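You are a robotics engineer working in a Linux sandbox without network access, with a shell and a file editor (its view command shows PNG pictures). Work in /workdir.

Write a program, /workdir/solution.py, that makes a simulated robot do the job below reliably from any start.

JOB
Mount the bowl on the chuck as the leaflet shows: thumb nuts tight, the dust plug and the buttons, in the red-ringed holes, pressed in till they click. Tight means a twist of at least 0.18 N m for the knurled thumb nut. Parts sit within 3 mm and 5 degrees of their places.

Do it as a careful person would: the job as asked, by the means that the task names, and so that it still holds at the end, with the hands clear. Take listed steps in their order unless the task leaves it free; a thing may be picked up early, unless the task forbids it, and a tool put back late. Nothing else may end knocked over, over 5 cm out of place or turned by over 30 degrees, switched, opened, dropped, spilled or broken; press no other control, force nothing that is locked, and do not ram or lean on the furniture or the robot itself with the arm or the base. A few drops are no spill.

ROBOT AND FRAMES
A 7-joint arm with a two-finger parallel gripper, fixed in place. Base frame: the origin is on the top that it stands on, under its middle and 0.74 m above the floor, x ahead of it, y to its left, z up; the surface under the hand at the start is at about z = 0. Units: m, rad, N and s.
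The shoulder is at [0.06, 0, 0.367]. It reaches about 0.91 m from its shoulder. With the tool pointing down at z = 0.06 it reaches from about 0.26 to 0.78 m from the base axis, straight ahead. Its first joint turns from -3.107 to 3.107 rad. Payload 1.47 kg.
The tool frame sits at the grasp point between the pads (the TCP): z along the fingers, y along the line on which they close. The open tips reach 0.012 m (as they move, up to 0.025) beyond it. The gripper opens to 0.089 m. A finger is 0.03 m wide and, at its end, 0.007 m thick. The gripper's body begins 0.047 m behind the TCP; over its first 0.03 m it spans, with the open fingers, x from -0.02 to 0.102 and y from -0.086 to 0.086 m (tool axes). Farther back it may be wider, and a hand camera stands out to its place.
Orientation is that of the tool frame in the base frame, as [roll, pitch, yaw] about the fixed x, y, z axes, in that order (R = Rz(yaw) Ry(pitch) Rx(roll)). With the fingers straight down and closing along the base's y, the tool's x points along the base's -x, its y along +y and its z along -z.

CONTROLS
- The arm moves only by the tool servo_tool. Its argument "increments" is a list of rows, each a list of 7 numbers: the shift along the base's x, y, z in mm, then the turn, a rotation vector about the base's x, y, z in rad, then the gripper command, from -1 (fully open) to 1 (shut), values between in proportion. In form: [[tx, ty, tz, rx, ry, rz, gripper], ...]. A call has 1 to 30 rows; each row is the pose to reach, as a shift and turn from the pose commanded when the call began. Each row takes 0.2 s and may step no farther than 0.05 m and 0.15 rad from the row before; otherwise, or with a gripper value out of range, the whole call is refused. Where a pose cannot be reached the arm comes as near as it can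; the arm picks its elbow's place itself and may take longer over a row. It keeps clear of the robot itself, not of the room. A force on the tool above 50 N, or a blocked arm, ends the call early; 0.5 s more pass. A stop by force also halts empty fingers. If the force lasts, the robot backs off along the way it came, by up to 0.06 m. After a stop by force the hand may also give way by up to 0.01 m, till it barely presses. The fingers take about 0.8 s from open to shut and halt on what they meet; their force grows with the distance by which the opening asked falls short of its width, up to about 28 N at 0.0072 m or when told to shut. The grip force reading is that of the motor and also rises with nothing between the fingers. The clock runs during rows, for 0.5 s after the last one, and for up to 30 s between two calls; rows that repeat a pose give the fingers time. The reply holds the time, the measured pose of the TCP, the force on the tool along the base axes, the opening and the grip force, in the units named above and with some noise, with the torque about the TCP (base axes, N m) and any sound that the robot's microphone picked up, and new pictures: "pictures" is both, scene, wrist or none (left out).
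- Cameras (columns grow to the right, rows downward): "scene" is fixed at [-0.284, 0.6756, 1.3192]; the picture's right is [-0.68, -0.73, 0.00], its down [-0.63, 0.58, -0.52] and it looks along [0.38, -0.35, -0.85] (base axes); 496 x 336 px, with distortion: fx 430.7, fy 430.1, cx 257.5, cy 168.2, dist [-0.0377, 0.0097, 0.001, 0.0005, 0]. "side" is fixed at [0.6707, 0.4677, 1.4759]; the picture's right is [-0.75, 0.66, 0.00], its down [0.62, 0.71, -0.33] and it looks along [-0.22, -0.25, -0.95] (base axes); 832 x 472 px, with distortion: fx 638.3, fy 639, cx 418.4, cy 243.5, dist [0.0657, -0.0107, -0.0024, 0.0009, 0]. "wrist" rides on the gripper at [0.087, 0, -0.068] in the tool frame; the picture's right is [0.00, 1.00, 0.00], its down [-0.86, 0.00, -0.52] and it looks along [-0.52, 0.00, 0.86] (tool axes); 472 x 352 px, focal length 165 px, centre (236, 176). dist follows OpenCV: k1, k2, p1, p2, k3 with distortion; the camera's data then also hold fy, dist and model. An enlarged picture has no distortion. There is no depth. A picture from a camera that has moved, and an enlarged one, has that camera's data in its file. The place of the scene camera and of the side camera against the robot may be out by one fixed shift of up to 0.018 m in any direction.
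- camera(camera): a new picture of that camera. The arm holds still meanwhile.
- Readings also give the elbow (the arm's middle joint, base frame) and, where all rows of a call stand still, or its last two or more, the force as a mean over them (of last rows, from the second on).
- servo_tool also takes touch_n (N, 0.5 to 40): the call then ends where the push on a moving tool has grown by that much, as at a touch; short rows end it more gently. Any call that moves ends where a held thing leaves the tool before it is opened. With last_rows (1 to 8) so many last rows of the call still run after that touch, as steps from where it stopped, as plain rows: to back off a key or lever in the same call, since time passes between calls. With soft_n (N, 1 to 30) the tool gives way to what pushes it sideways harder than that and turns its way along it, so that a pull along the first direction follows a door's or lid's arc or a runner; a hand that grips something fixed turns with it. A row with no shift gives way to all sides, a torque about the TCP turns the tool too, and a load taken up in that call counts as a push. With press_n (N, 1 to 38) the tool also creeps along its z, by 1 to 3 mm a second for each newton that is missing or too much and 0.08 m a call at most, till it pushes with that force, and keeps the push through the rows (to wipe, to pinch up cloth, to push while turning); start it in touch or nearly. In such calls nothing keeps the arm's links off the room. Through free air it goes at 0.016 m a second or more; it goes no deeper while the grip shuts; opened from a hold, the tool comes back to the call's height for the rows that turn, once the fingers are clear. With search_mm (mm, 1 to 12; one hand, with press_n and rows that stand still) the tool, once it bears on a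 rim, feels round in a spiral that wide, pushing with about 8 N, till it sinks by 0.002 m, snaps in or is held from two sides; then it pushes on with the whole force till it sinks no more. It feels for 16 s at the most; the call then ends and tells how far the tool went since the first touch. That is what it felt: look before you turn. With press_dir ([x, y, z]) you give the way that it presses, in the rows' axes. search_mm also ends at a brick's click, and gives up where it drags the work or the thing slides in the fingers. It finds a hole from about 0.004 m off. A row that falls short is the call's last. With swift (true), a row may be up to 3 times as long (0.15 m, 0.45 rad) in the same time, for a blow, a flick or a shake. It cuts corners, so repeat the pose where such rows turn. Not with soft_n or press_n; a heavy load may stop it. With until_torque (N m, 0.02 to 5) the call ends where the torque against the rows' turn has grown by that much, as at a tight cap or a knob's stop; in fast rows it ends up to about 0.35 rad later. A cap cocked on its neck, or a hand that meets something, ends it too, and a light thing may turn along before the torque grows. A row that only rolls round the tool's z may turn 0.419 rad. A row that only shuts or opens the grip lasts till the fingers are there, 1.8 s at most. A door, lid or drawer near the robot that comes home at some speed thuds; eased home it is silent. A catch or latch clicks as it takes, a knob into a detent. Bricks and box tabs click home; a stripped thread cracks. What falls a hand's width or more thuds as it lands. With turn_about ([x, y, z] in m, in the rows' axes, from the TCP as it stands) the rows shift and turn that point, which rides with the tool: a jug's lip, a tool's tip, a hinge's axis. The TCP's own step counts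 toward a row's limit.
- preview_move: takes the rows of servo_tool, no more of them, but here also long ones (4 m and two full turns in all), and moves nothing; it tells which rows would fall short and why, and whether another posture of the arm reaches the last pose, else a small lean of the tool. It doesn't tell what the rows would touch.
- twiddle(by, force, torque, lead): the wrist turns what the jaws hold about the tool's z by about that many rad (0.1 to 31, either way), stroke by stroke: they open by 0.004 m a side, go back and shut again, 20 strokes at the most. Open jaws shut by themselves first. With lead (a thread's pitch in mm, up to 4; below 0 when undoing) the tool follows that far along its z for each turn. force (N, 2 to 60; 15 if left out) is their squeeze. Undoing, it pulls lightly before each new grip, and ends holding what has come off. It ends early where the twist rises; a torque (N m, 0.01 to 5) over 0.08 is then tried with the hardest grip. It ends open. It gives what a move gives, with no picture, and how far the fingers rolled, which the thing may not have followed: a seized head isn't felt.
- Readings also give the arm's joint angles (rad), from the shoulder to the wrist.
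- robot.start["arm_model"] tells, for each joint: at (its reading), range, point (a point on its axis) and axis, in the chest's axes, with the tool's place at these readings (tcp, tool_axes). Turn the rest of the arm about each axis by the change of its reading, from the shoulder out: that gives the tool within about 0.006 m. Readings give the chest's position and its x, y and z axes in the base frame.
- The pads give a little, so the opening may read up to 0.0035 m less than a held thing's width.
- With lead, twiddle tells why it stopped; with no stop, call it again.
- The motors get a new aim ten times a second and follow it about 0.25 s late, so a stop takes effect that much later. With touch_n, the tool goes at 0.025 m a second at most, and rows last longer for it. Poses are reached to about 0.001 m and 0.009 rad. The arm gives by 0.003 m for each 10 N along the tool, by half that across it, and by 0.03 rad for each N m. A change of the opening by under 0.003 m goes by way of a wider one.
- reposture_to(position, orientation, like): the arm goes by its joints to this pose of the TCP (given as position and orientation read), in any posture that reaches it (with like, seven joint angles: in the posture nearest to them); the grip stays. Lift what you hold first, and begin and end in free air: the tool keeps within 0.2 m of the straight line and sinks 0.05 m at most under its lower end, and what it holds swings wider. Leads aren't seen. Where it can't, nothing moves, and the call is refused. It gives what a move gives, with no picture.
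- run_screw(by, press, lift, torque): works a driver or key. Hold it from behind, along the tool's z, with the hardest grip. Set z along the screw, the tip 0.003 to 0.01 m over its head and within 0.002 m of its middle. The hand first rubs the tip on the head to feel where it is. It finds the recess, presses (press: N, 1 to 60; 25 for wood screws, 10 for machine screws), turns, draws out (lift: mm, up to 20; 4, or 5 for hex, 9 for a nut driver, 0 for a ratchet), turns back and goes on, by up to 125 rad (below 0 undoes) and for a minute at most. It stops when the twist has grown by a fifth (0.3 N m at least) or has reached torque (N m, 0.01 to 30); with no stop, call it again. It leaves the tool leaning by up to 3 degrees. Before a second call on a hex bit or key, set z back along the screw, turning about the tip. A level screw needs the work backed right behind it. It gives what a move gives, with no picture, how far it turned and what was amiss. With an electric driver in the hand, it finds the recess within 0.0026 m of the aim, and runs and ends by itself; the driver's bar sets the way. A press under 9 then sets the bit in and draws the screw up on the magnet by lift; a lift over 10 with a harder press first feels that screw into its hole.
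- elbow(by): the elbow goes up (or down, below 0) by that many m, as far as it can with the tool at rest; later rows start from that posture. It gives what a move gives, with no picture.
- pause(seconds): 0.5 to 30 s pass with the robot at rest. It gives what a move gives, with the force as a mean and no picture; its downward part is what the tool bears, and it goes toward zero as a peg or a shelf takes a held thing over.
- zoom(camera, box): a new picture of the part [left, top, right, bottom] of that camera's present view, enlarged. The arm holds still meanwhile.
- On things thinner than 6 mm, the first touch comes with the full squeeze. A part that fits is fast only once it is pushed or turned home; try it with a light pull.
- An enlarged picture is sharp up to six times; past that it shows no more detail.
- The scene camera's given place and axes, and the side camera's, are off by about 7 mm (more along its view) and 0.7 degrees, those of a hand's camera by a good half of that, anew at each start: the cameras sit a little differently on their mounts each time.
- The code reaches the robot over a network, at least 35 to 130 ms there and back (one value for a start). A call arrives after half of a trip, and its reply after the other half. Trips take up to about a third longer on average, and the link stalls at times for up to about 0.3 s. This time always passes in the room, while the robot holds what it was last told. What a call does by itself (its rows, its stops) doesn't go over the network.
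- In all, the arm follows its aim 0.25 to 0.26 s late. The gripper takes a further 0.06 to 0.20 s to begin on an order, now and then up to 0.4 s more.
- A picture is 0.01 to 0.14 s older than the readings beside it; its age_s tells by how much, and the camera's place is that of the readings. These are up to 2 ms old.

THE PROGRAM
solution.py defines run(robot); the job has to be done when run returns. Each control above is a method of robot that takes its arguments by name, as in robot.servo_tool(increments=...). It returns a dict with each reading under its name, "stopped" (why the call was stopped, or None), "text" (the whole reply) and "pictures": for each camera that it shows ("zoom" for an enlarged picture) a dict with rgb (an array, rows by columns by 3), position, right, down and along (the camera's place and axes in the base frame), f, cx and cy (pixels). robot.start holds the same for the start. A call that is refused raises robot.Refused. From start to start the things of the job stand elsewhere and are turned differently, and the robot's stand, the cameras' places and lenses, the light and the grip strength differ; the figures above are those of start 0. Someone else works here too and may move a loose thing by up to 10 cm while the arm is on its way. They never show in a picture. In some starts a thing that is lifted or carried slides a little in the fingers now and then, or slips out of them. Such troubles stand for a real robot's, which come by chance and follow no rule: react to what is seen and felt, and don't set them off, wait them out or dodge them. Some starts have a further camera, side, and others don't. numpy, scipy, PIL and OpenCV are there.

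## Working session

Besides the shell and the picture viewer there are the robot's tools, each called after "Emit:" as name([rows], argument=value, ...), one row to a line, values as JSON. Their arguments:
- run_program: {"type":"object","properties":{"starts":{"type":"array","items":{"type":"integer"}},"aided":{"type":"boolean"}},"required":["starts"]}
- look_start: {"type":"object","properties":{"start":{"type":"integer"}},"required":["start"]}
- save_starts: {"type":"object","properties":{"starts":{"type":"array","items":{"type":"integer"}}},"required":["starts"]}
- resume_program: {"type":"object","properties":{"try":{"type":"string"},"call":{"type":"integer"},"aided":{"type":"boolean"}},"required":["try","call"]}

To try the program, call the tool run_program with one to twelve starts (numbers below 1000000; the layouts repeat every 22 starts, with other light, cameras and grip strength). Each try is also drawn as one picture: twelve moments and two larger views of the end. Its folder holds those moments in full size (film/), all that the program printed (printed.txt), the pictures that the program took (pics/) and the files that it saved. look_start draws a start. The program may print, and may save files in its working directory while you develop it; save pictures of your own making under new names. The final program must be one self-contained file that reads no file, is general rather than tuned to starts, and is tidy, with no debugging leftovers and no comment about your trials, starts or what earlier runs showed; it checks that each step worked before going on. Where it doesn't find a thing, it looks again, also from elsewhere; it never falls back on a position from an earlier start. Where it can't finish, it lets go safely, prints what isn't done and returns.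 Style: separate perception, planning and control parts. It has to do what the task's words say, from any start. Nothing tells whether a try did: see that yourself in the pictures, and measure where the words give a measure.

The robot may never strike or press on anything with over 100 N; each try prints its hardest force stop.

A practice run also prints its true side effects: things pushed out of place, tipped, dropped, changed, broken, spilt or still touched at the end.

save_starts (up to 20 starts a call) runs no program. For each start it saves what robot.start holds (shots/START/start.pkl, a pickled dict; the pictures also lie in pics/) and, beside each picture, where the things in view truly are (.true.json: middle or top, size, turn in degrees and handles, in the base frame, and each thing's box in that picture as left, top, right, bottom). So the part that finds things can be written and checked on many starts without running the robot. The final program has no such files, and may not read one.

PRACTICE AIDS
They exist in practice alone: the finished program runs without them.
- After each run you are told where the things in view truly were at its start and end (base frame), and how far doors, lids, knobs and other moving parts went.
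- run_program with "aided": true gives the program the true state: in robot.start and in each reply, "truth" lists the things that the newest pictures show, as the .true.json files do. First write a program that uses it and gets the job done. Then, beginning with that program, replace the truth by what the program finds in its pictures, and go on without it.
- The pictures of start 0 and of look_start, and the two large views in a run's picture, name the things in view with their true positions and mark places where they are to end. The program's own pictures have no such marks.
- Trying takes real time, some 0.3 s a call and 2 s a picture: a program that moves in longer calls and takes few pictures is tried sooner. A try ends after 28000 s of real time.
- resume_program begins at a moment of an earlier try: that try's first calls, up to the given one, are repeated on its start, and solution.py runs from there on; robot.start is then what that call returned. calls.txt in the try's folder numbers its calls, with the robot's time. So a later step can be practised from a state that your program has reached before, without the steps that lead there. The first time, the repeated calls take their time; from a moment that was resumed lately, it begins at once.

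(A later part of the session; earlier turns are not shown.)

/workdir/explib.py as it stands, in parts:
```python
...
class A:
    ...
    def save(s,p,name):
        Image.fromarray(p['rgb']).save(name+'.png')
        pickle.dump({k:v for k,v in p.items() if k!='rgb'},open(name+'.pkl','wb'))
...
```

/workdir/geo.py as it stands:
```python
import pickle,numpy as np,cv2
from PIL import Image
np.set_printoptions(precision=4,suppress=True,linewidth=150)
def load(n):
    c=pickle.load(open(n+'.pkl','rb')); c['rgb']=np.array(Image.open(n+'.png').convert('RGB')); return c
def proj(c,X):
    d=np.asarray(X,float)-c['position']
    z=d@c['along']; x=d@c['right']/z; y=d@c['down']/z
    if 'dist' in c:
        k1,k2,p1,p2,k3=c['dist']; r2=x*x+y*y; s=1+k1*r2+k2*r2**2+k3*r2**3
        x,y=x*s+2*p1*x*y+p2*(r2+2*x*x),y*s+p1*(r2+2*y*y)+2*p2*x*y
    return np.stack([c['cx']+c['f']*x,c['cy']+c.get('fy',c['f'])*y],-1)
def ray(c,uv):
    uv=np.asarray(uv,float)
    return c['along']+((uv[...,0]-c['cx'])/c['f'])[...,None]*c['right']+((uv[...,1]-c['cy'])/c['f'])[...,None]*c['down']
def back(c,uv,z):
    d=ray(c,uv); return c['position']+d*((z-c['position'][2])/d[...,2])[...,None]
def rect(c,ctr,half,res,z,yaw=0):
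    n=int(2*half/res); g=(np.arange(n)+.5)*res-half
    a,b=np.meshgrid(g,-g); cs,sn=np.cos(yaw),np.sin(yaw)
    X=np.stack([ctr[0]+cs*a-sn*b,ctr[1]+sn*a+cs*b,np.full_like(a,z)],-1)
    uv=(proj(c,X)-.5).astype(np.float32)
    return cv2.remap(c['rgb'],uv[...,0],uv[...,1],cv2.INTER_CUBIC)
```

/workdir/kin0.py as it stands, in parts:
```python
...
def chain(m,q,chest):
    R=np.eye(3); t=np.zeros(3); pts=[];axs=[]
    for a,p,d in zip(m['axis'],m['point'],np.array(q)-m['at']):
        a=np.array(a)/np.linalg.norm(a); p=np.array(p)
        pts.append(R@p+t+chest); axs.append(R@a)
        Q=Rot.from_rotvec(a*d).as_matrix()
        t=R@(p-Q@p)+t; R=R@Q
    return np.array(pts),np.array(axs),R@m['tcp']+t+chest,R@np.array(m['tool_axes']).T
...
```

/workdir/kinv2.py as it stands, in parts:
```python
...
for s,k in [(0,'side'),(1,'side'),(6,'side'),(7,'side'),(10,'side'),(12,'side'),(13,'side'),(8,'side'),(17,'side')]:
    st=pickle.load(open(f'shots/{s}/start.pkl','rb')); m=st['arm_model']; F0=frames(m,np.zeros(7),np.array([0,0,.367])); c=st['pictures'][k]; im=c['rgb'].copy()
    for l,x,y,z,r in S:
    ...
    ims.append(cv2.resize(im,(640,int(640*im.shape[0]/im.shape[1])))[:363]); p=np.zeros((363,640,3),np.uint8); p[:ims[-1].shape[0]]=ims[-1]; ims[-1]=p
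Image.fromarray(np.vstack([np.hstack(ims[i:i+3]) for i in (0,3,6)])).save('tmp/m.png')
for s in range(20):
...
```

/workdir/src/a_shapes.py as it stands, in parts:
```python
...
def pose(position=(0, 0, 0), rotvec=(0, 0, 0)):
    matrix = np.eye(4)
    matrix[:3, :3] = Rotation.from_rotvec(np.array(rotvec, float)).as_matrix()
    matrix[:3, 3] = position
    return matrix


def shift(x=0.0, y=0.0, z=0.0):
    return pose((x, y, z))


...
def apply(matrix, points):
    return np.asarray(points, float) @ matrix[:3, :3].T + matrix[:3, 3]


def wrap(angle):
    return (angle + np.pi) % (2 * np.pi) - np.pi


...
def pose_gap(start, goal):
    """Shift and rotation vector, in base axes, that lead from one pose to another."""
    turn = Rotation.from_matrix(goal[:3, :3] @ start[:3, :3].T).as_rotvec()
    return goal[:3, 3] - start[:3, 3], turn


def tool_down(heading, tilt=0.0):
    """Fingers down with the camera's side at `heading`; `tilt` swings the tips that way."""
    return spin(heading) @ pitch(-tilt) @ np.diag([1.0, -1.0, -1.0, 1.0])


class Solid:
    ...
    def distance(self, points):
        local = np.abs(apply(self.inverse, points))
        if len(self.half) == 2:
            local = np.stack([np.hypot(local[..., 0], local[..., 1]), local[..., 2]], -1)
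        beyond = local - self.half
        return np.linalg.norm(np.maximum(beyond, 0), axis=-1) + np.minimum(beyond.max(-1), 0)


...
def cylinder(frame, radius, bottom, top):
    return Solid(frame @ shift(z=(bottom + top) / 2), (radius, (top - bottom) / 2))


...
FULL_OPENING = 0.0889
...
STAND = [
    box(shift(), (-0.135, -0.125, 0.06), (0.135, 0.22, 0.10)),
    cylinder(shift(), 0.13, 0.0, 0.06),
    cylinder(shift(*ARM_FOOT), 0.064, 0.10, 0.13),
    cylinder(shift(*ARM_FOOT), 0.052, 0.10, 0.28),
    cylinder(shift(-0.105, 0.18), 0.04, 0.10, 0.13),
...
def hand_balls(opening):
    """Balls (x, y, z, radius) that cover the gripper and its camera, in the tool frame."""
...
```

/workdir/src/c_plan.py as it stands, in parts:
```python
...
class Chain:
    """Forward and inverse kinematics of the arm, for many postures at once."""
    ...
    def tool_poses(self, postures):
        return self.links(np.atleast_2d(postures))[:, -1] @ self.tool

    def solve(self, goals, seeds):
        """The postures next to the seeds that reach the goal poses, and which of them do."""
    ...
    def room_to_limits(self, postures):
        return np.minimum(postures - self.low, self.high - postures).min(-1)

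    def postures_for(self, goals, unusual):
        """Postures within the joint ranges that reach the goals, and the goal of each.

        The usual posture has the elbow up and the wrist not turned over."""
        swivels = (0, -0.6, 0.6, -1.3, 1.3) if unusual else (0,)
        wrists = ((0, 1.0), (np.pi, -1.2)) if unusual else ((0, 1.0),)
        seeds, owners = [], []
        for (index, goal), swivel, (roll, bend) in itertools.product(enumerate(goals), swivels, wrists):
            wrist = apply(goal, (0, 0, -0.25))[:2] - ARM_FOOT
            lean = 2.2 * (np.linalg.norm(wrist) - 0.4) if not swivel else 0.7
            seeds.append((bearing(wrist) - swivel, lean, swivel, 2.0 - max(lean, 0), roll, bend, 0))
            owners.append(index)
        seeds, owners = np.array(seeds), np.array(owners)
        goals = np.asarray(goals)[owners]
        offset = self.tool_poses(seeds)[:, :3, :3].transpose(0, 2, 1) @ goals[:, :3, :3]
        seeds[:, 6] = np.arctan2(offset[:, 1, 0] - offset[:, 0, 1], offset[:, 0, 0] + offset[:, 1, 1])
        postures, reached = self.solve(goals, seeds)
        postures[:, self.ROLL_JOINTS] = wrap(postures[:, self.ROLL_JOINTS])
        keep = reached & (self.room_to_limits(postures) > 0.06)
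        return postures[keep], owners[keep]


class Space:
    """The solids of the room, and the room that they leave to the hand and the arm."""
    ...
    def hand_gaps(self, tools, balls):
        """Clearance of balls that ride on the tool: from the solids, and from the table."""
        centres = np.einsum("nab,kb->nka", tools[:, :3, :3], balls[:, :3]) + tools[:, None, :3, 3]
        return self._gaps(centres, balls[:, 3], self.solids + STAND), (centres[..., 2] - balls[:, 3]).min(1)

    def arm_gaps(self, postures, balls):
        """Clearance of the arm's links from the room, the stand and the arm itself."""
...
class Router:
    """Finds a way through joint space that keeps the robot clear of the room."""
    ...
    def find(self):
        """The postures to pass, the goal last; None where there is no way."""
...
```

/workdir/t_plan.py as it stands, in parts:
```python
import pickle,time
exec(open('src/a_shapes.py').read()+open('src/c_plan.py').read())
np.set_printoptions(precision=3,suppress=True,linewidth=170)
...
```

```bash
cd /workdir && python - <<'EOF'
s=open('src/c_plan.py').read()
s=s.replace("wrists = ((0, 1.0), (np.pi, -1.2)) if unusual else ((0, 1.0),)","wrists = ((0, 1.0), (-2.3, -0.7), (2.3, -0.7)) if unusual else ((0, 1.0),)")
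s=s.replace("swivels = (0, -0.6, 0.6, -1.3, 1.3) if unusual else (0,)","swivels = (0, -0.5, 0.5, -1.0, 1.0, -1.6, 1.6) if unusual else (0,)")
open('src/c_plan.py','w').write(s)
EOF
python t_plan.py | tail -n +21
```

```text
0.17 98 56 [0.008 0.008] [ 0.992 -0.402 -0.667  3.035  2.602 -0.49  -0.196] [ 0.992 -0.402 -0.667  3.035  2.602 -0.49   0.328] 0.010228252268653412 0.07
0.19 116 82 [0.027 0.027] [ 1.042 -0.323 -0.776  2.96   2.628 -0.469 -0.289] [ 1.042 -0.323 -0.776  2.96   2.628 -0.469  0.235] 0.010228252268653426 0.02
0.21 116 82 [0.04 0.04] [ 0.646 -0.148 -0.555  2.853  2.95  -0.421 -2.87 ] [ 0.916 -0.188 -0.767  2.864  2.827 -0.433 -2.697] 0.010228252268653426 0.03
0.23 70 58 [0.04 0.04] [ 0.848 -0.089 -0.782  2.783  2.989 -0.426 -2.935] [ 1.156 -0.139 -1.035  2.792  2.856 -0.436 -2.756] 0.010228252268653426 0.03
0.25 22 22 [0.04 0.04] [ 1.688 -0.541 -1.37   2.835  2.186 -0.666 -1.952] [ 1.688 -0.541 -1.37   2.835  2.186 -0.666 -2.475] 0.010228252268653426 0.02
0.27 68 56 [0.04 0.04] [ 1.174  0.14  -1.284  2.656 -2.837 -0.464  2.76 ] [ 1.782 -0.399 -1.521  2.727  2.357 -0.581 -2.181] 0.010228252268653426 0.01
0.3 173 162 [0.04 0.04] [ 0.    -0.346  0.001  3.055  0.     0.432  0.001] [ 0.497 -0.399 -0.668  3.033 -0.539  0.489  0.353] 0.010228252268653426 0.03
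   usual 11 0.04 [ 0.    -0.346  0.001  3.055  0.     0.432  0.001]
(-0.24, 0.18) 195 11 [0.002] [ 0.007 -0.803  2.378  2.215 -2.025 -0.587  2.568]
[[ 0.483 -0.825  0.085  0.772 -0.927 -1.082  1.326]
 [-0.066 -1.237  1.088  1.438 -1.194  0.486  1.806]
 [ 0.367 -0.76   1.716  2.186 -1.758 -0.321  2.251]
 [ 0.298 -0.619  2.039  2.188 -2.35  -0.816  2.865]] 1.0179736614227295
(-0.24, 0.44) 218 55 [0.025] [ 1.796  1.343  0.879  1.133  2.128 -1.085  2.182]
[[ 1.745  1.147  0.973  1.177  2.223 -1.249  2.156]] 0.02556753158569336
(-0.13, 0.41) 195 92 [0.04] [ 1.575  1.021  0.694  1.685  2.255 -0.78  -0.44 ]
[[ 1.455  0.822  0.861  1.699  2.406 -0.976 -0.547]] 0.01367807388305664
(0.84, 0.2) none
(0.7, 0.55) none
```

```bash
cd /workdir && cat > src/d_arm.py <<'EOF'


# =============================================================================
# Control: the arm's motions, and the steps of the job
# =============================================================================

class Arm:
    """The robot's controls in terms of tool poses and gripper openings."""

    def __init__(self, robot):
        self.robot = robot
        self.chain = Chain(robot.start)
        self.asked_opening = FULL_OPENING
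        self._note(robot.start)

    def _note(self, reply):
        self.tool = pose(reply["position"], Rotation.from_euler("xyz", reply["orientation"]).as_rotvec())
        self.posture = np.array(reply["joint angles"])
        self.opening = reply["grip_width"]
        return reply

    def _rows(self, tools, **options):
        command = float(np.clip(1 - 2 * self.asked_opening / FULL_OPENING, -1, 1))
        gaps = [pose_gap(self.tool, tool) for tool in tools]
        rows = [[*map(float, 1000 * move), *map(float, turn), command] for move, turn in gaps]
        return self._note(self.robot.servo_tool(increments=rows, **options))

    def move(self, goal, step=0.03, **options):
        """Moves the tool in a straight line; gives the last reply."""
        while True:
            move, turn = pose_gap(self.tool, goal)
            count = int(max(np.linalg.norm(move) / step, np.linalg.norm(turn) / 0.12)) + 1
            tools = []
            for row in range(1, min(count, 30) + 1):
                tool = pose(self.tool[:3, 3] + move * row / count, turn * row / count)
                tool[:3, :3] = tool[:3, :3] @ self.tool[:3, :3]
                tools.append(tool)
            reply = self._rows(tools, **options)
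            if count <= 30 or reply["stopped"] or np.linalg.norm(pose_gap(self.tool, tools[-1])[0]) > 0.01:
                return reply

    def swing(self, posture, tool=None):
        """Goes to a posture by the joints."""
        tool = self.chain.tool_poses(posture)[0] if tool is None else tool
        return self._note(self.robot.reposture_to(
            position=tool[:3, 3].tolist(), like=posture.tolist(),
            orientation=Rotation.from_matrix(tool[:3, :3]).as_euler("xyz").tolist()))
EOF
cat > exp2.py <<'EOF'
np.set_printoptions(precision=3,suppress=True,linewidth=170)
def run(robot):
    a=Arm(robot); ch=a.chain; B=hand_balls(0.089)
    sp=Space(ch,[cylinder(shift(),1.5,0,.12)],[])
    a.move(shift(z=.05)@a.tool)
    def goto(G,unusual):
        Q,o=ch.postures_for(G,unusual); g=sp.gaps(Q,B)
        cost=np.linalg.norm((Q-a.posture)*Router.LEVERS,axis=1)-30*np.minimum(g,.03)-2*np.minimum(ch.room_to_limits(Q),.3); k=np.argmin(cost)
        r=Router(sp,B,a.posture,Q[k]).find()
        print('route',len(r),'gap %.3f'%g[k])
        for q in r:
            try:
                rep=a.swing(q); print('  t %.1f'%rep['clock'],q,'dq %.3f'%np.abs(a.posture-q).max(),rep['stopped'])
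            except robot.Refused as e: print('  refused',q,str(e)[:200])
    def wiggle():
        T=a.tool.copy(); q=a.posture.copy()
        r=a.move(shift(z=-.04)@T); print('  down',a.posture-q,pose_gap(a.tool,shift(z=-.04)@T)[0]*1000,[k for k in r if 'reach' in k])
        for i in range(3): a.move(shift(z=-.04)@T)
        r=a.move(T); print('  up',a.posture-q)
    H=np.arange(12)*np.pi/6
    goto([shift(.35,0,.3)@tool_down(0)],False)
    for p in [(.19,0),(.24,.03)]:
        goto([shift(*p,.2)@tool_down(h) for h in H],True); wiggle()
    r=a._note(robot.twiddle(by=6,lead=0.1)); print(a.posture,r['stopped'])
    goto([shift(.35,0.1,.3)@tool_down(0)],False)
    for p in [(-.24,.44),(-.24,.18)]:
        goto([shift(*p,.2)@tool_down(h) for h in H],True); wiggle()
    goto([shift(.35,0.1,.3)@tool_down(0)],False)
    print(robot.preview_move(increments=[[-455,80,0,0,0,0,-1]])['text'][:300])
EOF
cat src/a_shapes.py src/c_plan.py src/d_arm.py exp2.py > solution.py
```

```text
(no output)
```

Emit:
run_program(starts=[10])

```text
start 10: the program ran to its end; ended at 48 s after 33 calls; force stops 0; side effects: none; picture: runs/014_start10/film.png
truly, at the start (base frame, m): bowl jaw middle [0.009, 0.29, 0.005], turned 91.0 degrees; bowl jaw middle [-0.239, 0.184, 0.005], turned -49.0 degrees; bowl jaw middle [0.001, 0.48, 0.005], turned 84.0 degrees; bowl jaw middle [-0.238, 0.437, 0.005], turned 54.0 degrees; upturned cherry bowl middle [0.532, 0.506, 0.035], turned 179.0 degrees; red dust plug middle [0.427, 0.059, 0.02], turned 57.0 degrees; knurled thumb nut middle [0.38, 0.409, 0.009], turned 80.0 degrees; rubber button middle [0.488, 0.087, 0.015], turned -162.0 degrees; rubber button middle [0.353, 0.452, 0.015], turned -163.0 degrees;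 knurled thumb nut middle [0.285, 0.53, 0.009], turned 161.0 degrees; rubber button middle [0.598, 0.155, 0.015], turned -55.0 degrees; rubber button middle [0.39, 0.308, 0.015], turned -110.0 degrees; knurled thumb nut middle [0.348, 0.611, 0.009], turned 128.0 degrees; rubber button middle [0.5, 0.352, 0.015], turned -48.0 degrees; rubber button middle [0.334, 0.527, 0.015], turned -11.0 degrees; knurled thumb nut middle [0.319, 0.467, 0.009], turned -76.0 degrees
truly, at the end (base frame, m): bowl jaw middle [0.009, 0.29, 0.005], turned 91.0 degrees; bowl jaw middle [-0.239, 0.184, 0.005], turned -49.0 degrees; bowl jaw middle [0.001, 0.48, 0.005], turned 84.0 degrees; bowl jaw middle [-0.238, 0.437, 0.005], turned 54.0 degrees; upturned cherry bowl middle [0.532, 0.506, 0.035], turned 179.0 degrees; red dust plug middle [0.427, 0.059, 0.02], turned 57.0 degrees; knurled thumb nut middle [0.38, 0.409, 0.009], turned 80.0 degrees; rubber button middle [0.488, 0.087, 0.015], turned -162.0 degrees; rubber button middle [0.353, 0.452, 0.015], turned -163.0 degrees; knurled thumb nut middle [0.285, 0.53, 0.009], turned 161.0 degrees; rubber button middle [0.598, 0.155, 0.015], turned -55.0 degrees; rubber button middle [0.39, 0.308, 0.015], turned -110.0 degrees; knurled thumb nut middle [0.348, 0.611, 0.009], turned 128.0 degrees; rubber button middle [0.5, 0.352, 0.015], turned -48.0 degrees; rubber button middle [0.334, 0.527, 0.015], turned -11.0 degrees; knurled thumb nut middle [0.319, 0.467, 0.009], turned -76.0 degrees
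route 1 gap 0.040
  t 4.5 [ 0.    -0.613 -0.     2.666 -0.     1.089  0.   ] dq 0.014 None
route 1 gap 0.029
  t 8.4 [ 0.814 -0.566 -0.536  2.897  2.744 -0.786 -1.98 ] dq 0.041 None
  down [ 0.04   0.15  -0.08   0.037 -0.031  0.188  0.005] [-0.2  0.7 -2.3] []
  up [-0.01  -0.006  0.005  0.004  0.     0.001 -0.004]
route 1 gap 0.040
  t 13.9 [ 1.261 -0.43  -0.85   2.733  2.67  -0.759 -1.805] dq 0.023 None
  down [ 0.122  0.153 -0.176  0.024  0.027  0.186 -0.059] [0.  0.1 0.4] []
  up [ 0.003 -0.009  0.     0.003 -0.007 -0.002  0.005]
[ 1.286 -0.445 -0.86   2.74   2.649 -0.766 -1.773] the jaws are shut, and hold nothing
route 1 gap 0.040
  t 26.9 [ 0.332 -0.544  0.     2.62  -0.     1.065  0.332] dq 0.012 None
route 1 gap 0.040
  t 29.0 [ 1.488  0.478  0.752  1.941 -0.419  0.884  0.361] dq 0.018 None
  down [ 0.025  0.072 -0.045  0.021 -0.059 -0.084  0.029] [-2.6 -1.3 -1.1] []
  up [-0.002 -0.005  0.     0.007  0.    -0.014  0.007]
route 4 gap 0.006
  t 38.0 [ 1.009 -0.899 -0.155  1.966 -0.097  0.998 -0.336] dq 0.024 None
  t 40.3 [ 1.36  -1.166 -0.082  1.714 -0.12   1.051 -0.736] dq 0.518 None
  refused [ 1.389 -1.524  0.554  1.429  0.086  0.739  0.709] it found no way there; nothing moved
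  refused [ 1.403 -0.49   1.227  2.607  0.647  0.825  0.543] it found no way there; nothing moved
  down [-0.016 -0.131  0.     0.194  0.012 -0.063 -0.035] [-0.4  1.   0.3] []
  up [ 0.002 -0.002  0.002  0.002 -0.002  0.002  0.   ]
route 1 gap 0.040
  t 47.8 [ 0.332 -0.544  0.     2.62  -0.     1.065  0.332] dq 0.005 None
would fall short: row 1 (row 1: the arm would meet the robot's body; short by 0.206 m and 0.0 rad; no clear posture reaches the last pose from here)
```

```bash
cd /workdir && cat > exp2.py <<'EOF'
import re
np.set_printoptions(precision=3,suppress=True,linewidth=170)
def run(robot):
    a=Arm(robot); ch=a.chain; B=hand_balls(0.0)
    sp=Space(ch,[cylinder(shift(),1.5,0,.12)],[])
    a.asked_opening=0
    a.move(shift(z=.05)@a.tool,step=.005)
    def goto(G,unusual):
        Q,o=ch.postures_for(G,unusual); g=sp.gaps(Q,B)
        cost=np.linalg.norm((Q-a.posture)*Router.LEVERS,axis=1)-30*np.minimum(g,.03)-2*np.minimum(ch.room_to_limits(Q),.3); k=np.argmin(cost)
        r=Router(sp,B,a.posture,Q[k]).find()
        for q in r:
            try: rep=a.swing(q)
            except robot.Refused as e: print('  refused',q,str(e)[:200])
    def probe(tag,via,goal):
        rows=[]
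        for T in (via,goal):
            m,t=pose_gap(a.tool,T); rows.append([*map(float,m*1000),*map(float,t),1])
        t=robot.preview_move(increments=rows)['text']
        m=re.findall(r'row (\d): ([^;]*); short by ([\d.]+) m',t)
        if len(m)==1 and m[0][0]=='2':
            d=goal[:3,3]-via[:3,3]; d/=np.linalg.norm(d); T=shift(*(-d*float(m[0][2])))@goal
            hb=apply(T,B[:,:3]); print(tag,m[0][1][-22:],T[:3,3],'model gaps',np.array([(s.distance(hb)-B[:,3]).min() for s in STAND]))
        else: print(tag,m)
    goto([shift(.1,.35,.3)@tool_down(3.6,0.9)],False)
    for z in (.16,.3,.45,.6,.75,.85,.95):
        R=tool_down(np.radians(225),1.3); probe('pole z%.2f'%z,shift(.0,.285,z)@R,shift(-.105,.18,z)@R)
    R=tool_down(np.pi/2)
    probe('pole -y',shift(-.105,.33,.25)@R,shift(-.105,.18,.25)@R)
    probe('plate top',shift(.0,.2,.25)@tool_down(2,-.5),shift(.0,.2,.05)@tool_down(2,-.5))
    probe('plate +y',shift(.05,.33,.05)@R,shift(.05,.2,.05)@R)
    goto([shift(.3,-.05,.2)@tool_down(np.pi,1.0)],True)
    R=tool_down(np.pi,1.05)
    for z in(.025,.05,.08): probe('plate +x z%.3f'%z,shift(.25,-.05,z)@R,shift(.08,-.05,z)@R)
    goto([shift(.25,0,.2)@tool_down(0,0)],True); print(a.posture)
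    R=tool_down(0)
    probe('column',shift(.22,0,.14)@R,shift(.1,0,.14)@R)
    probe('plate v',shift(.22,0,.04)@R,shift(.1,0,.04)@R)
EOF
cat src/a_shapes.py src/c_plan.py src/d_arm.py exp2.py > solution.py
```

```text
(no output)
```

Emit:
run_program(starts=[10])

```text
start 10: the program ran to its end; ended at 20 s after 20 calls; force stops 0; side effects: none; picture: runs/015_start10/film.png
truly, at the start (base frame, m): bowl jaw middle [0.009, 0.29, 0.005], turned 91.0 degrees; bowl jaw middle [-0.239, 0.184, 0.005], turned -49.0 degrees; bowl jaw middle [0.001, 0.48, 0.005], turned 84.0 degrees; bowl jaw middle [-0.238, 0.437, 0.005], turned 54.0 degrees; upturned cherry bowl middle [0.532, 0.506, 0.035], turned 179.0 degrees; red dust plug middle [0.427, 0.059, 0.02], turned 57.0 degrees; knurled thumb nut middle [0.38, 0.409, 0.009], turned 80.0 degrees; rubber button middle [0.488, 0.087, 0.015], turned -162.0 degrees; rubber button middle [0.353, 0.452, 0.015], turned -163.0 degrees; knurled thumb nut middle [0.285, 0.53, 0.009], turned 161.0 degrees; rubber button middle [0.598, 0.155, 0.015], turned -55.0 degrees; rubber button middle [0.39, 0.308, 0.015], turned -110.0 degrees; knurled thumb nut middle [0.348, 0.611, 0.009], turned 128.0 degrees; rubber button middle [0.5, 0.352, 0.015], turned -48.0 degrees; rubber button middle [0.334, 0.527, 0.015], turned -11.0 degrees; knurled thumb nut middle [0.319, 0.467, 0.009], turned -76.0 degrees
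truly, at the end (base frame, m): bowl jaw middle [0.009, 0.29, 0.005], turned 91.0 degrees; bowl jaw middle [-0.239, 0.184, 0.005], turned -49.0 degrees; bowl jaw middle [0.001, 0.48, 0.005], turned 84.0 degrees; bowl jaw middle [-0.238, 0.437, 0.005], turned 54.0 degrees; upturned cherry bowl middle [0.532, 0.506, 0.035], turned 179.0 degrees; red dust plug middle [0.427, 0.059, 0.02], turned 57.0 degrees; knurled thumb nut middle [0.38, 0.409, 0.009], turned 80.0 degrees; rubber button middle [0.488, 0.087, 0.015], turned -162.0 degrees; rubber button middle [0.353, 0.452, 0.015], turned -163.0 degrees; knurled thumb nut middle [0.285, 0.53, 0.009], turned 161.0 degrees; rubber button middle [0.598, 0.155, 0.015], turned -55.0 degrees; rubber button middle [0.39, 0.308, 0.015], turned -110.0 degrees; knurled thumb nut middle [0.348, 0.611, 0.009], turned 128.0 degrees; rubber button middle [0.5, 0.352, 0.015], turned -48.0 degrees; rubber button middle [0.334, 0.527, 0.015], turned -11.0 degrees; knurled thumb nut middle [0.319, 0.467, 0.009], turned -76.0 degrees
pole z0.16  meet the robot's body [-0.067  0.218  0.16 ] model gaps [0.039 0.115 0.164 0.171 0.009 0.004 0.515]
pole z0.30  meet the robot's body [-0.067  0.218  0.3  ] model gaps [0.179 0.234 0.232 0.174 0.149 0.004 0.375]
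pole z0.45  meet the robot's body [-0.067  0.218  0.45 ] model gaps [0.329 0.378 0.348 0.241 0.299 0.004 0.226]
pole z0.60  meet the robot's body [-0.068  0.217  0.6  ] model gaps [0.479 0.526 0.483 0.354 0.449 0.003 0.078]
pole z0.75  meet the robot's body [-0.076  0.209  0.75 ] model gaps [ 0.629  0.674  0.624  0.486  0.599 -0.009 -0.006]
pole z0.85 [('1', 'the arm is stretched', '0.045')]
pole z0.95 [('1', 'the arm is stretched', '0.172')]
pole -y  meet the robot's body [-0.105  0.303  0.25 ] model gaps [0.143 0.24  0.281 0.258 0.117 0.06  0.383]
plate top  meet the robot's body [0.    0.2   0.132] model gaps [0.003 0.073 0.119 0.131 0.036 0.028 0.515]
plate +y  meet the robot's body [0.05  0.236 0.05 ] model gaps [0.    0.094 0.139 0.144 0.072 0.087 0.586]
plate +x z0.025  meet the robot's body [ 0.132 -0.05   0.025] model gaps [ 0.014 -0.018  0.022  0.034  0.275  0.292  0.69 ]
plate +x z0.050  meet the robot's body [ 0.138 -0.05   0.05 ] model gaps [-0.003 -0.009  0.031  0.039  0.274  0.291  0.669]
plate +x z0.080  meet the robot's body [ 0.171 -0.05   0.08 ] model gaps [0.007 0.027 0.035 0.045 0.294 0.311 0.652]
[ 1.138 -0.415 -0.894  2.71   2.663 -0.756 -2.494]
column  meet the robot's body [0.187 0.    0.14 ] model gaps [0.04  0.07  0.048 0.035 0.277 0.275 0.552]
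plate v  meet the robot's body [0.219 0.    0.04 ] model gaps [0.059 0.074 0.063 0.067 0.287 0.303 0.654]
```

```bash
cd /workdir && cat > t_plan.py <<'EOF'
import pickle,time
exec(open('src/a_shapes.py').read()+open('src/c_plan.py').read())
np.set_printoptions(precision=3,suppress=True,linewidth=170)
st=pickle.load(open('shots/10/start.pkl','rb')); ch=Chain(st)
sp=Space(ch,[],[]); B=hand_balls(0.089)
P=np.array([[ 1.488,0.478,0.752,1.941,-0.419,0.884,0.361],[1.009,-0.899,-0.155,1.966,-0.097,0.998,-0.336],[1.36,-1.166,-0.082,1.714,-0.12,1.051,-0.736],[1.389,-1.524,0.554,1.429,0.086,0.739,0.709],[1.403,-0.49,1.227,2.607,0.647,0.825,0.543]])
for a,b in zip(P,P[1:]):
    Q=np.linspace(a,b,6); print(ch.tool_poses(Q)[:,:3,3].T,sp.arm_gaps(Q,B),sp.hand_gaps(ch.tool_poses(Q),B)[0])
EOF
python t_plan.py; cat runs/014_start10/calls.txt | tr '\n' ';'
```

```text
[[-0.24  -0.102  0.041  0.167  0.26   0.308]
 [ 0.44   0.521  0.537  0.484  0.37   0.214]
 [ 0.2    0.301  0.429  0.563  0.682  0.767]] [0.04 0.04 0.04 0.04 0.04 0.04] [0.05 0.05 0.05 0.05 0.05 0.05]
[[0.308 0.273 0.238 0.205 0.175 0.149]
 [0.214 0.204 0.187 0.163 0.131 0.093]
 [0.767 0.807 0.843 0.876 0.905 0.93 ]] [0.04 0.04 0.04 0.04 0.04 0.04] [0.05 0.05 0.05 0.05 0.05 0.05]
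[[ 0.149  0.055 -0.044 -0.144 -0.24  -0.33 ]
 [ 0.093  0.042 -0.022 -0.095 -0.173 -0.251]
 [ 0.93   0.972  0.993  0.99   0.963  0.911]] [0.04 0.04 0.04 0.04 0.04 0.04] [0.05 0.05 0.05 0.05 0.05 0.05]
[[-0.33  -0.36  -0.368 -0.351 -0.309 -0.24 ]
 [-0.251 -0.007  0.175  0.265  0.26   0.18 ]
 [ 0.911  0.869  0.731  0.543  0.352  0.2  ]] [0.04  0.04  0.04  0.04  0.037 0.006] [0.05  0.05  0.05  0.05  0.05  0.024]
1 1.0 s servo_tool;2 4.5 s reposture_to;3 8.4 s reposture_to;4 9.4 s servo_tool;5 10.1 s servo_tool;6 10.9 s servo_tool;7 11.6 s servo_tool;8 12.6 s servo_tool;9 13.9 s reposture_to;10 14.8 s servo_tool;11 15.6 s servo_tool;12 16.3 s servo_tool;13 17.1 s servo_tool;14 18.0 s servo_tool;15 21.0 s twiddle;16 26.9 s reposture_to;17 29.0 s reposture_to;18 30.6 s servo_tool;19 31.5 s servo_tool;20 32.2 s servo_tool;21 33.0 s servo_tool;22 33.9 s servo_tool;23 38.0 s reposture_to;24 40.3 s reposture_to;25 42.1 s servo_tool;26 42.9 s servo_tool;27 43.6 s servo_tool;28 44.4 s servo_tool;29 45.3 s servo_tool;30 47.8 s reposture_to;31 47.9 s preview_move;
```

```bash
cd /workdir && cat > t_plan.py <<'EOF'
import pickle,time
exec(open('src/a_shapes.py').read()+open('src/c_plan.py').read())
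np.set_printoptions(precision=3,suppress=True,linewidth=170)
st=pickle.load(open('shots/10/start.pkl','rb')); ch=Chain(st)
sp=Space(ch,[],[]); B=hand_balls(0.05)
rng=np.random.default_rng(0)
for G in [shift(-.259,.167,.028)@tool_down(np.radians(221)),shift(-.259,.167,.028)@tool_down(np.radians(221),-.3),shift(-.259,.167,.028)@tool_down(np.radians(221),.5),shift(-.259,.167,.028)@tool_down(np.radians(41)),shift(-.217,.42,.028)@tool_down(np.radians(144-180))]:
    Q,ok=ch.solve(G,rng.uniform(ch.low,ch.high,(600,7))); Q[:,[0,2,4,6]]=wrap(Q[:,[0,2,4,6]]); Q=Q[ok&(ch.room_to_limits(Q)>.06)]
    g=sp.arm_gaps(Q,B); print(len(Q),(g>.01).sum(),sp.hand_gaps(G[None],B))
    for k in np.argsort(-g)[:12:2]: print('  ',Q[k],round(g[k],3))
    Q,o=ch.postures_for([G],True); print('  seeds',np.sort(sp.arm_gaps(Q,B))[::-1][:5])
EOF
python t_plan.py
```

```text
230 86 (array([0.05]), array([0.005]))
   [ 0.366 -0.616  2.493  2.484  1.202  0.383 -2.079] 0.04
   [-2.286  1.085 -1.115  2.455  1.577  0.918 -2.202] 0.04
   [-2.876  1.02  -1.002  2.205 -1.776 -0.823  0.732] 0.04
   [-2.944  0.943 -0.922  2.195 -1.859 -0.738  0.774] 0.04
   [-2.155  1.378 -1.234  2.46   1.711  1.209 -2.182] 0.04
   [-2.979  0.91  -0.881  2.188 -1.903 -0.7    0.801] 0.04
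  seeds [ 0.012 -0.02  -0.029 -0.032 -0.033]
213 133 (array([0.05]), array([0.002]))
   [-2.751  0.628 -0.631  2.473  0.356  0.355 -1.24 ] 0.04
   [-2.498  1.719 -1.413  2.037 -1.627 -1.344  1.052] 0.04
   [-2.566  0.735 -0.765  2.444  0.681  0.432 -1.475] 0.04
   [-2.827  1.032 -0.85   1.935 -2.41  -0.71   1.506] 0.04
   [ 0.435 -1.165  2.11   1.977 -2.151 -0.826  1.3  ] 0.04
   [ 1.077 -1.451  1.933  2.359  1.444  1.12  -1.888] 0.04
  seeds [0.04 0.04 0.04 0.04 0.04]
254 42 (array([0.029]), array([0.001]))
   [-0.003 -1.248  2.188  2.279 -1.327 -1.391  0.154] 0.018
   [-0.018 -1.229  2.201  2.281 -1.338 -1.37   0.148] 0.018
   [ 1.742  0.875  0.533  2.112 -2.853 -0.329  1.128] 0.018
   [ 1.738  0.877  0.541  2.11  -2.874 -0.329  1.15 ] 0.018
   [ 1.458  1.099  1.075  2.24   2.042 -0.456  2.539] 0.018
   [ 1.444  1.119  1.093  2.248  1.998 -0.475  2.575] 0.018
  seeds [0.018 0.018 0.018 0.018 0.018]
245 91 (array([0.032]), array([0.005]))
   [ 0.961 -1.31   1.931  2.458  1.682  1.143  0.953] 0.04
   [-2.333  1.006 -1.071  2.455  1.536  0.836  0.941] 0.04
   [-2.99   0.9   -0.869  2.186 -1.917 -0.689 -2.332] 0.04
   [-2.77   1.187 -1.129  2.216 -1.643 -0.998 -2.451] 0.04
   [ 0.975 -1.347  1.918  2.459  1.698  1.179  0.956] 0.04
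   [ 1.097 -1.729  1.826  2.475  1.868  1.54   1.023] 0.04
  seeds [ 0.012 -0.02  -0.029 -0.032 -0.033]
238 120 (array([0.05]), array([0.005]))
   [ 1.625  1.352  1.046  1.404  1.907 -1.108  0.377] 0.04
   [ 0.    -1.173  2.092  1.961  1.345  0.962  1.988] 0.04
   [-1.788 -0.947 -2.34   1.984 -1.085  0.72  -2.8  ] 0.04
   [-2.99   1.545 -1.322  1.954  1.641  1.33   1.962] 0.04
   [-1.986 -1.191 -2.076  1.96  -1.361  0.981 -2.702] 0.04
   [-1.799 -0.957 -2.326  1.982 -1.1    0.732 -2.793] 0.04
  seeds [ 0.04   0.026  0.007 -0.001 -0.019]
```

```bash
cd /workdir && python - <<'EOF'
from geo import *
import glob
for d in ('013_start10','013_start6','012_start0','005_start0'):
    print(d)
    for f in sorted(glob.glob(f'runs/{d}/*.png')):
        if 'film' in f: continue
        im=np.array(Image.open(f).convert('RGB')); L=np.log(cv2.GaussianBlur(im,(0,0),1).astype(np.float32)+4)
        RG=L[...,0]-L[...,1]; BG=L[...,2]-L[...,1]; m=(RG+BG>.15)&(BG>-.02)&(L.mean(2)>3.4)&(RG<.6)
        if m.mean()>.03: print('  %s %.2f RG %.3f BG %.3f L %.2f'%(f.split('/')[-1][:-4],m.mean(),np.median(RG[m]),np.median(BG[m]),np.median(L.mean(2)[m])),end=';')
    print()
EOF
```

```text
013_start10
  s0R 0.15 RG 0.215 BG 0.012 L 4.46;  s1R 0.08 RG 0.232 BG 0.013 L 4.26;  s2R 0.10 RG 0.241 BG 0.015 L 4.23;  s3L 0.06 RG 0.223 BG 0.000 L 4.36;  s3R 0.19 RG 0.229 BG 0.012 L 4.42;  s4L 0.46 RG 0.226 BG 0.000 L 4.32;  s4R 0.36 RG 0.226 BG 0.000 L 4.38;  s5L 0.73 RG 0.230 BG 0.000 L 4.19;  s5R 0.50 RG 0.218 BG 0.000 L 4.40;  s6L 0.50 RG 0.235 BG 0.000 L 4.15;  s6R 0.46 RG 0.220 BG 0.000 L 4.35;  s7L 0.29 RG 0.226 BG 0.000 L 4.23;  s7R 0.33 RG 0.223 BG 0.000 L 4.28;
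013_start6
  s0L 0.07 RG 0.141 BG 0.058 L 4.26;  s0R 0.19 RG 0.140 BG 0.051 L 4.29;  s1L 0.13 RG 0.141 BG 0.050 L 4.16;  s1R 0.28 RG 0.139 BG 0.045 L 4.25;  s2L 0.15 RG 0.138 BG 0.051 L 4.21;  s2R 0.31 RG 0.138 BG 0.047 L 4.21;  s3L 0.16 RG 0.140 BG 0.051 L 4.17;  s3R 0.32 RG 0.138 BG 0.047 L 4.20;  s4L 0.16 RG 0.139 BG 0.050 L 4.18;  s4R 0.33 RG 0.136 BG 0.047 L 4.25;  s5L 0.27 RG 0.139 BG 0.056 L 4.31;  s5R 0.41 RG 0.139 BG 0.047 L 4.26;  s6L 0.72 RG 0.134 BG 0.060 L 4.39;  s6R 0.36 RG 0.134 BG 0.051 L 4.41;  s7L 0.59 RG 0.125 BG 0.058 L 4.55;  s7R 0.48 RG 0.132 BG 0.060 L 4.43;
012_start0
  b0_held 0.33 RG 0.128 BG 0.066 L 4.73;  b0_in 0.30 RG 0.135 BG 0.082 L 4.41;  b0_over 0.14 RG 0.140 BG 0.080 L 4.29;  b0_pre 0.57 RG 0.139 BG 0.045 L 4.54;  b0_pre0 0.76 RG 0.135 BG 0.051 L 4.71;  b1_held 0.23 RG 0.134 BG 0.073 L 4.67;  b1_in 0.23 RG 0.128 BG 0.091 L 4.50;  b1_over 0.19 RG 0.117 BG 0.093 L 4.73;  b1_pre 0.52 RG 0.122 BG 0.074 L 4.61;  b1_pre0 0.75 RG 0.119 BG 0.079 L 4.70;  bowl_held 0.42 RG 0.132 BG 0.081 L 4.85;
005_start0
  bowl0 0.53 RG 0.135 BG 0.096 L 4.45;  bowl1 0.62 RG 0.131 BG 0.096 L 4.51;  bowlz0 0.49 RG 0.135 BG 0.090 L 4.18;  bowlz1 0.59 RG 0.138 BG 0.099 L 4.36;  but0 0.48 RG 0.135 BG 0.094 L 4.43;  but1 0.40 RG 0.141 BG 0.081 L 4.34;  butz0 0.92 RG 0.130 BG 0.087 L 4.42;  butz1 0.90 RG 0.150 BG 0.071 L 4.36;  c0 0.39 RG 0.129 BG 0.103 L 4.55;  c1 0.46 RG 0.128 BG 0.099 L 4.44;  c2 0.43 RG 0.129 BG 0.103 L 4.47;  c3 0.41 RG 0.129 BG 0.104 L 4.48;  cz0 0.27 RG 0.132 BG 0.098 L 4.21;  cz1 0.23 RG 0.135 BG 0.109 L 4.37;  cz2 0.24 RG 0.127 BG 0.109 L 4.30;  cz3 0.28 RG 0.139 BG 0.098 L 4.32;  jaw0 0.44 RG 0.124 BG 0.105 L 4.68;  jaw1 0.56 RG 0.120 BG 0.112 L 4.73;  jawz0 0.69 RG 0.119 BG 0.108 L 4.53;  jawz1 0.52 RG 0.126 BG 0.102 L 4.40;  nut0 0.44 RG 0.129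 BG 0.101 L 4.50;  nut1 0.40 RG 0.130 BG 0.100 L 4.56;  nutz0 0.89 RG 0.121 BG 0.108 L 4.43;  nutz1 0.81 RG 0.137 BG 0.098 L 4.25;  p7 0.05 RG 0.136 BG 0.090 L 4.16;  w2 0.14 RG 0.131 BG 0.107 L 4.52;
```

```bash
cd /workdir && cat > src/b_view.py <<'EOF'


# =============================================================================
# Perception: pictures, the table, the chuck and the loose parts
# =============================================================================

PURPLE = np.array([0.13, 0.09])  # log(red / green) and log(blue / green) of the table in white light


class View:
    """One picture with its camera, and its colours as they would be in white light.

    Pixel coordinates count from the picture's corner, not from the first pixel's middle."""

    def __init__(self, picture, cast=None):
        rgb = np.asarray(picture["rgb"], np.uint8)
        self.focal = np.array([picture["f"], picture.get("fy", picture["f"])], float)
        self.centre = np.array([picture["cx"], picture["cy"]], float)
        if picture.get("dist") is not None:
            lens = np.diag([*self.focal, 1])
            lens[:2, 2] = self.centre - 0.5
            rgb = cv2.undistort(rgb, lens, np.array(picture["dist"], float))
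        axes = np.array([picture["right"], picture["down"], picture["along"]], float).T
        self.given = pose(picture["position"], Rotation.from_matrix(axes).as_rotvec())
        self.frame = self.given
        self.rgb = rgb
        self.size = np.array(rgb.shape[1::-1])
        logs = np.log(cv2.GaussianBlur(rgb.astype(np.float32), (0, 0), 1.0) + 4)
        tint, light = logs[..., [0, 2]] - logs[..., 1:2], logs.mean(2)
        if cast is None:
            purple = (tint.sum(2) > 0.15) & (tint[..., 1] > -0.03) & (tint[..., 0] > 0) & (tint[..., 0] < 0.4)
            purple &= light > 3.6
            cast = np.median(tint[purple], 0) - PURPLE if purple.any() else np.zeros(2)
        self.cast = cast
        self.red, self.blue = np.moveaxis(tint - cast.astype(np.float32), -1, 0)
        self.table = (np.hypot(self.red - PURPLE[0], (self.blue - PURPLE[1]) / 1.5) < 0.07) & (light > 3.3)
        self.light = light - np.median(light[self.table] if self.table.mean() > 0.02 else 4.4)
        self.hidden = np.zeros(light.shape, bool)

    @property
    def position(self):
        return self.frame[:3, 3]

    def project(self, points, frame=None):
        frame = self.frame if frame is None else frame
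        local = (np.asarray(points, float) - frame[:3, 3]) @ frame[:3, :3]
        return self.centre + self.focal * local[..., :2] / np.maximum(local[..., 2:], 1e-3)

    def rays(self, pixels):
        flat = (np.asarray(pixels, float) - self.centre) / self.focal
        return flat @ self.frame[:3, :2].T + self.frame[:3, 2]

    def on_level(self, pixels, height):
        """Where the pixels' rays meet the level plane at this height."""
        rays = self.rays(pixels)
        return self.position + rays * (height - self.position[2]) / np.minimum(rays[..., 2:], -1e-6)

    def sample(self, image, points, outside=0.0):
        """The image's values where a two-dimensional array of points shows."""
        pixels = np.clip(self.project(points) - 0.5, -1e4, 1e4).astype(np.float32)
        return cv2.remap(image.astype(np.float32), pixels, None, cv2.INTER_LINEAR, borderValue=outside)


def level_grid(frame, half, step):
    """A square array of points in the frame's xy plane; rows follow y, columns x."""
    ticks = np.arange(-round(half / step), round(half / step) + 1) * step
    x, y = np.meshgrid(ticks, ticks)
    return apply(frame, np.stack([x, y, np.zeros_like(x)], -1))


def blobs(mask, least=1):
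    """The connected parts of a mask that have at least so many pixels."""
    count, labels, stats, _ = cv2.connectedComponentsWithStats(mask.astype(np.uint8))
    return [labels == label for label in range(1, count) if stats[label, cv2.CC_STAT_AREA] >= least]


def opened(mask, size):
    kernel = cv2.getStructuringElement(cv2.MORPH_ELLIPSE, (size, size))
    return cv2.morphologyEx(mask.astype(np.uint8), cv2.MORPH_OPEN, kernel) > 0


class TableMap:
    """Where the pictures have shown the bare table top, and the outline that this gives."""

    STEP = 0.005

    def __init__(self, views):
        self.points = level_grid(shift(0.2, 0), 1.0, self.STEP)
        self.bare = np.zeros(self.points.shape[:2], bool)
        for view in views:
            self.bare |= opened(view.sample(view.table, self.points) > 0.5, 5)
        patches = self.points[np.any(blobs(self.bare, 400), 0)][:, :2].astype(np.float32)
        self.outline = cv2.boxPoints(cv2.minAreaRect(patches)).astype(float)
        self.hull = cv2.convexHull(patches)[:,0]
EOF
cat > t_table.py <<'EOF'
import pickle,time
from PIL import Image
exec(open('src/a_shapes.py').read()+open('src/b_view.py').read())
ims=[]
for s in range(20):
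    P=pickle.load(open(f'shots/{s}/start.pkl','rb'))['pictures']
    V=[View(P[k]) for k in('scene','wrist')]; m=TableMap(V); m2=TableMap(V+[View(P['side'])])
    im=np.zeros((401,401,3),np.uint8); im[m2.bare]=(60,60,120); im[m.bare]=(160,120,160)
    px=lambda p:((np.array(p)-[-.8,-1])/.005).astype(np.int32)
    cv2.polylines(im,[px(m.outline)],True,(255,255,0)); cv2.polylines(im,[px(m2.outline)],True,(0,255,0)); cv2.circle(im,px((.06,0)),90,(255,0,0))
    cv2.putText(im,str(s),(5,20),0,.7,(255,255,0),2); ims.append(im[20:-20,50:])
    print(s,[np.round(v.cast,2) for v in V],np.round(np.linalg.norm(np.diff(m2.outline[:3],axis=0),axis=1),2),end=' | ')
Image.fromarray(np.vstack([np.hstack(ims[i:i+5]) for i in range(0,20,5)])).save('tmp/m.png')
EOF
python t_table.py
```

```text
0 [array([0.01, 0.01]), array([-0.  ,  0.01])] [0.89 1.3 ] | 1 [array([-0.04,  0.03]), array([-0.03,  0.02])] [1.32 0.91] | 2 [array([-0.05,  0.02]), array([ 0.02, -0.01])] [0.92 1.32] | 3 [array([-0.01, -0.02]), array([ 0.03, -0.02])] [0.93 1.33] | 4 [array([-0.01, -0.  ]), array([0.01, 0.  ])] [1.29 0.9 ] | 5 [array([ 0.01, -0.01]), array([ 0.01, -0.03])] [0.92 1.31] | 6 [array([ 0.02, -0.05]), array([ 0.01, -0.04])] [1.3  0.89] | 7 [array([-0.02,  0.03]), array([-0.01,  0.01])] [0.93 1.31] | 8 [array([-0.06,  0.02]), array([0.  , 0.01])] [0.92 1.34] | 9 [array([-0.01,  0.03]), array([-0.02,  0.02])] [0.92 1.3 ] | 10 [array([-0.01, -0.01]), array([ 0.09, -0.09])] [1.32 0.9 ] | 11 [array([ 0.04, -0.01]), array([-0.01,  0.03])] [1.3  0.91] | 12 [array([ 0.01, -0.  ]), array([ 0.  , -0.03])] [1.31 0.91] | 13 [array([ 0.03, -0.03]), array([ 0.04, -0.04])] [0.9 1.3] | 14 [array([ 0.03, -0.01]), array([-0.01, -0.02])] [0.92 1.31] | 15 [array([ 0.02, -0.06]), array([ 0.  , -0.03])] [0.9  1.33] | 16 [array([-0.08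,  0.05]), array([-0.05,  0.06])] [1.31 0.9 ] | 17 [array([-0.06,  0.03]), array([-0.02,  0.02])] [0.9  1.31] | 18 [array([-0.02,  0.01]), array([-0.01,  0.03])] [0.92 1.32] | 19 [array([0.01, 0.  ]), array([ 0.01, -0.01])] [1.31 0.91] | 
```

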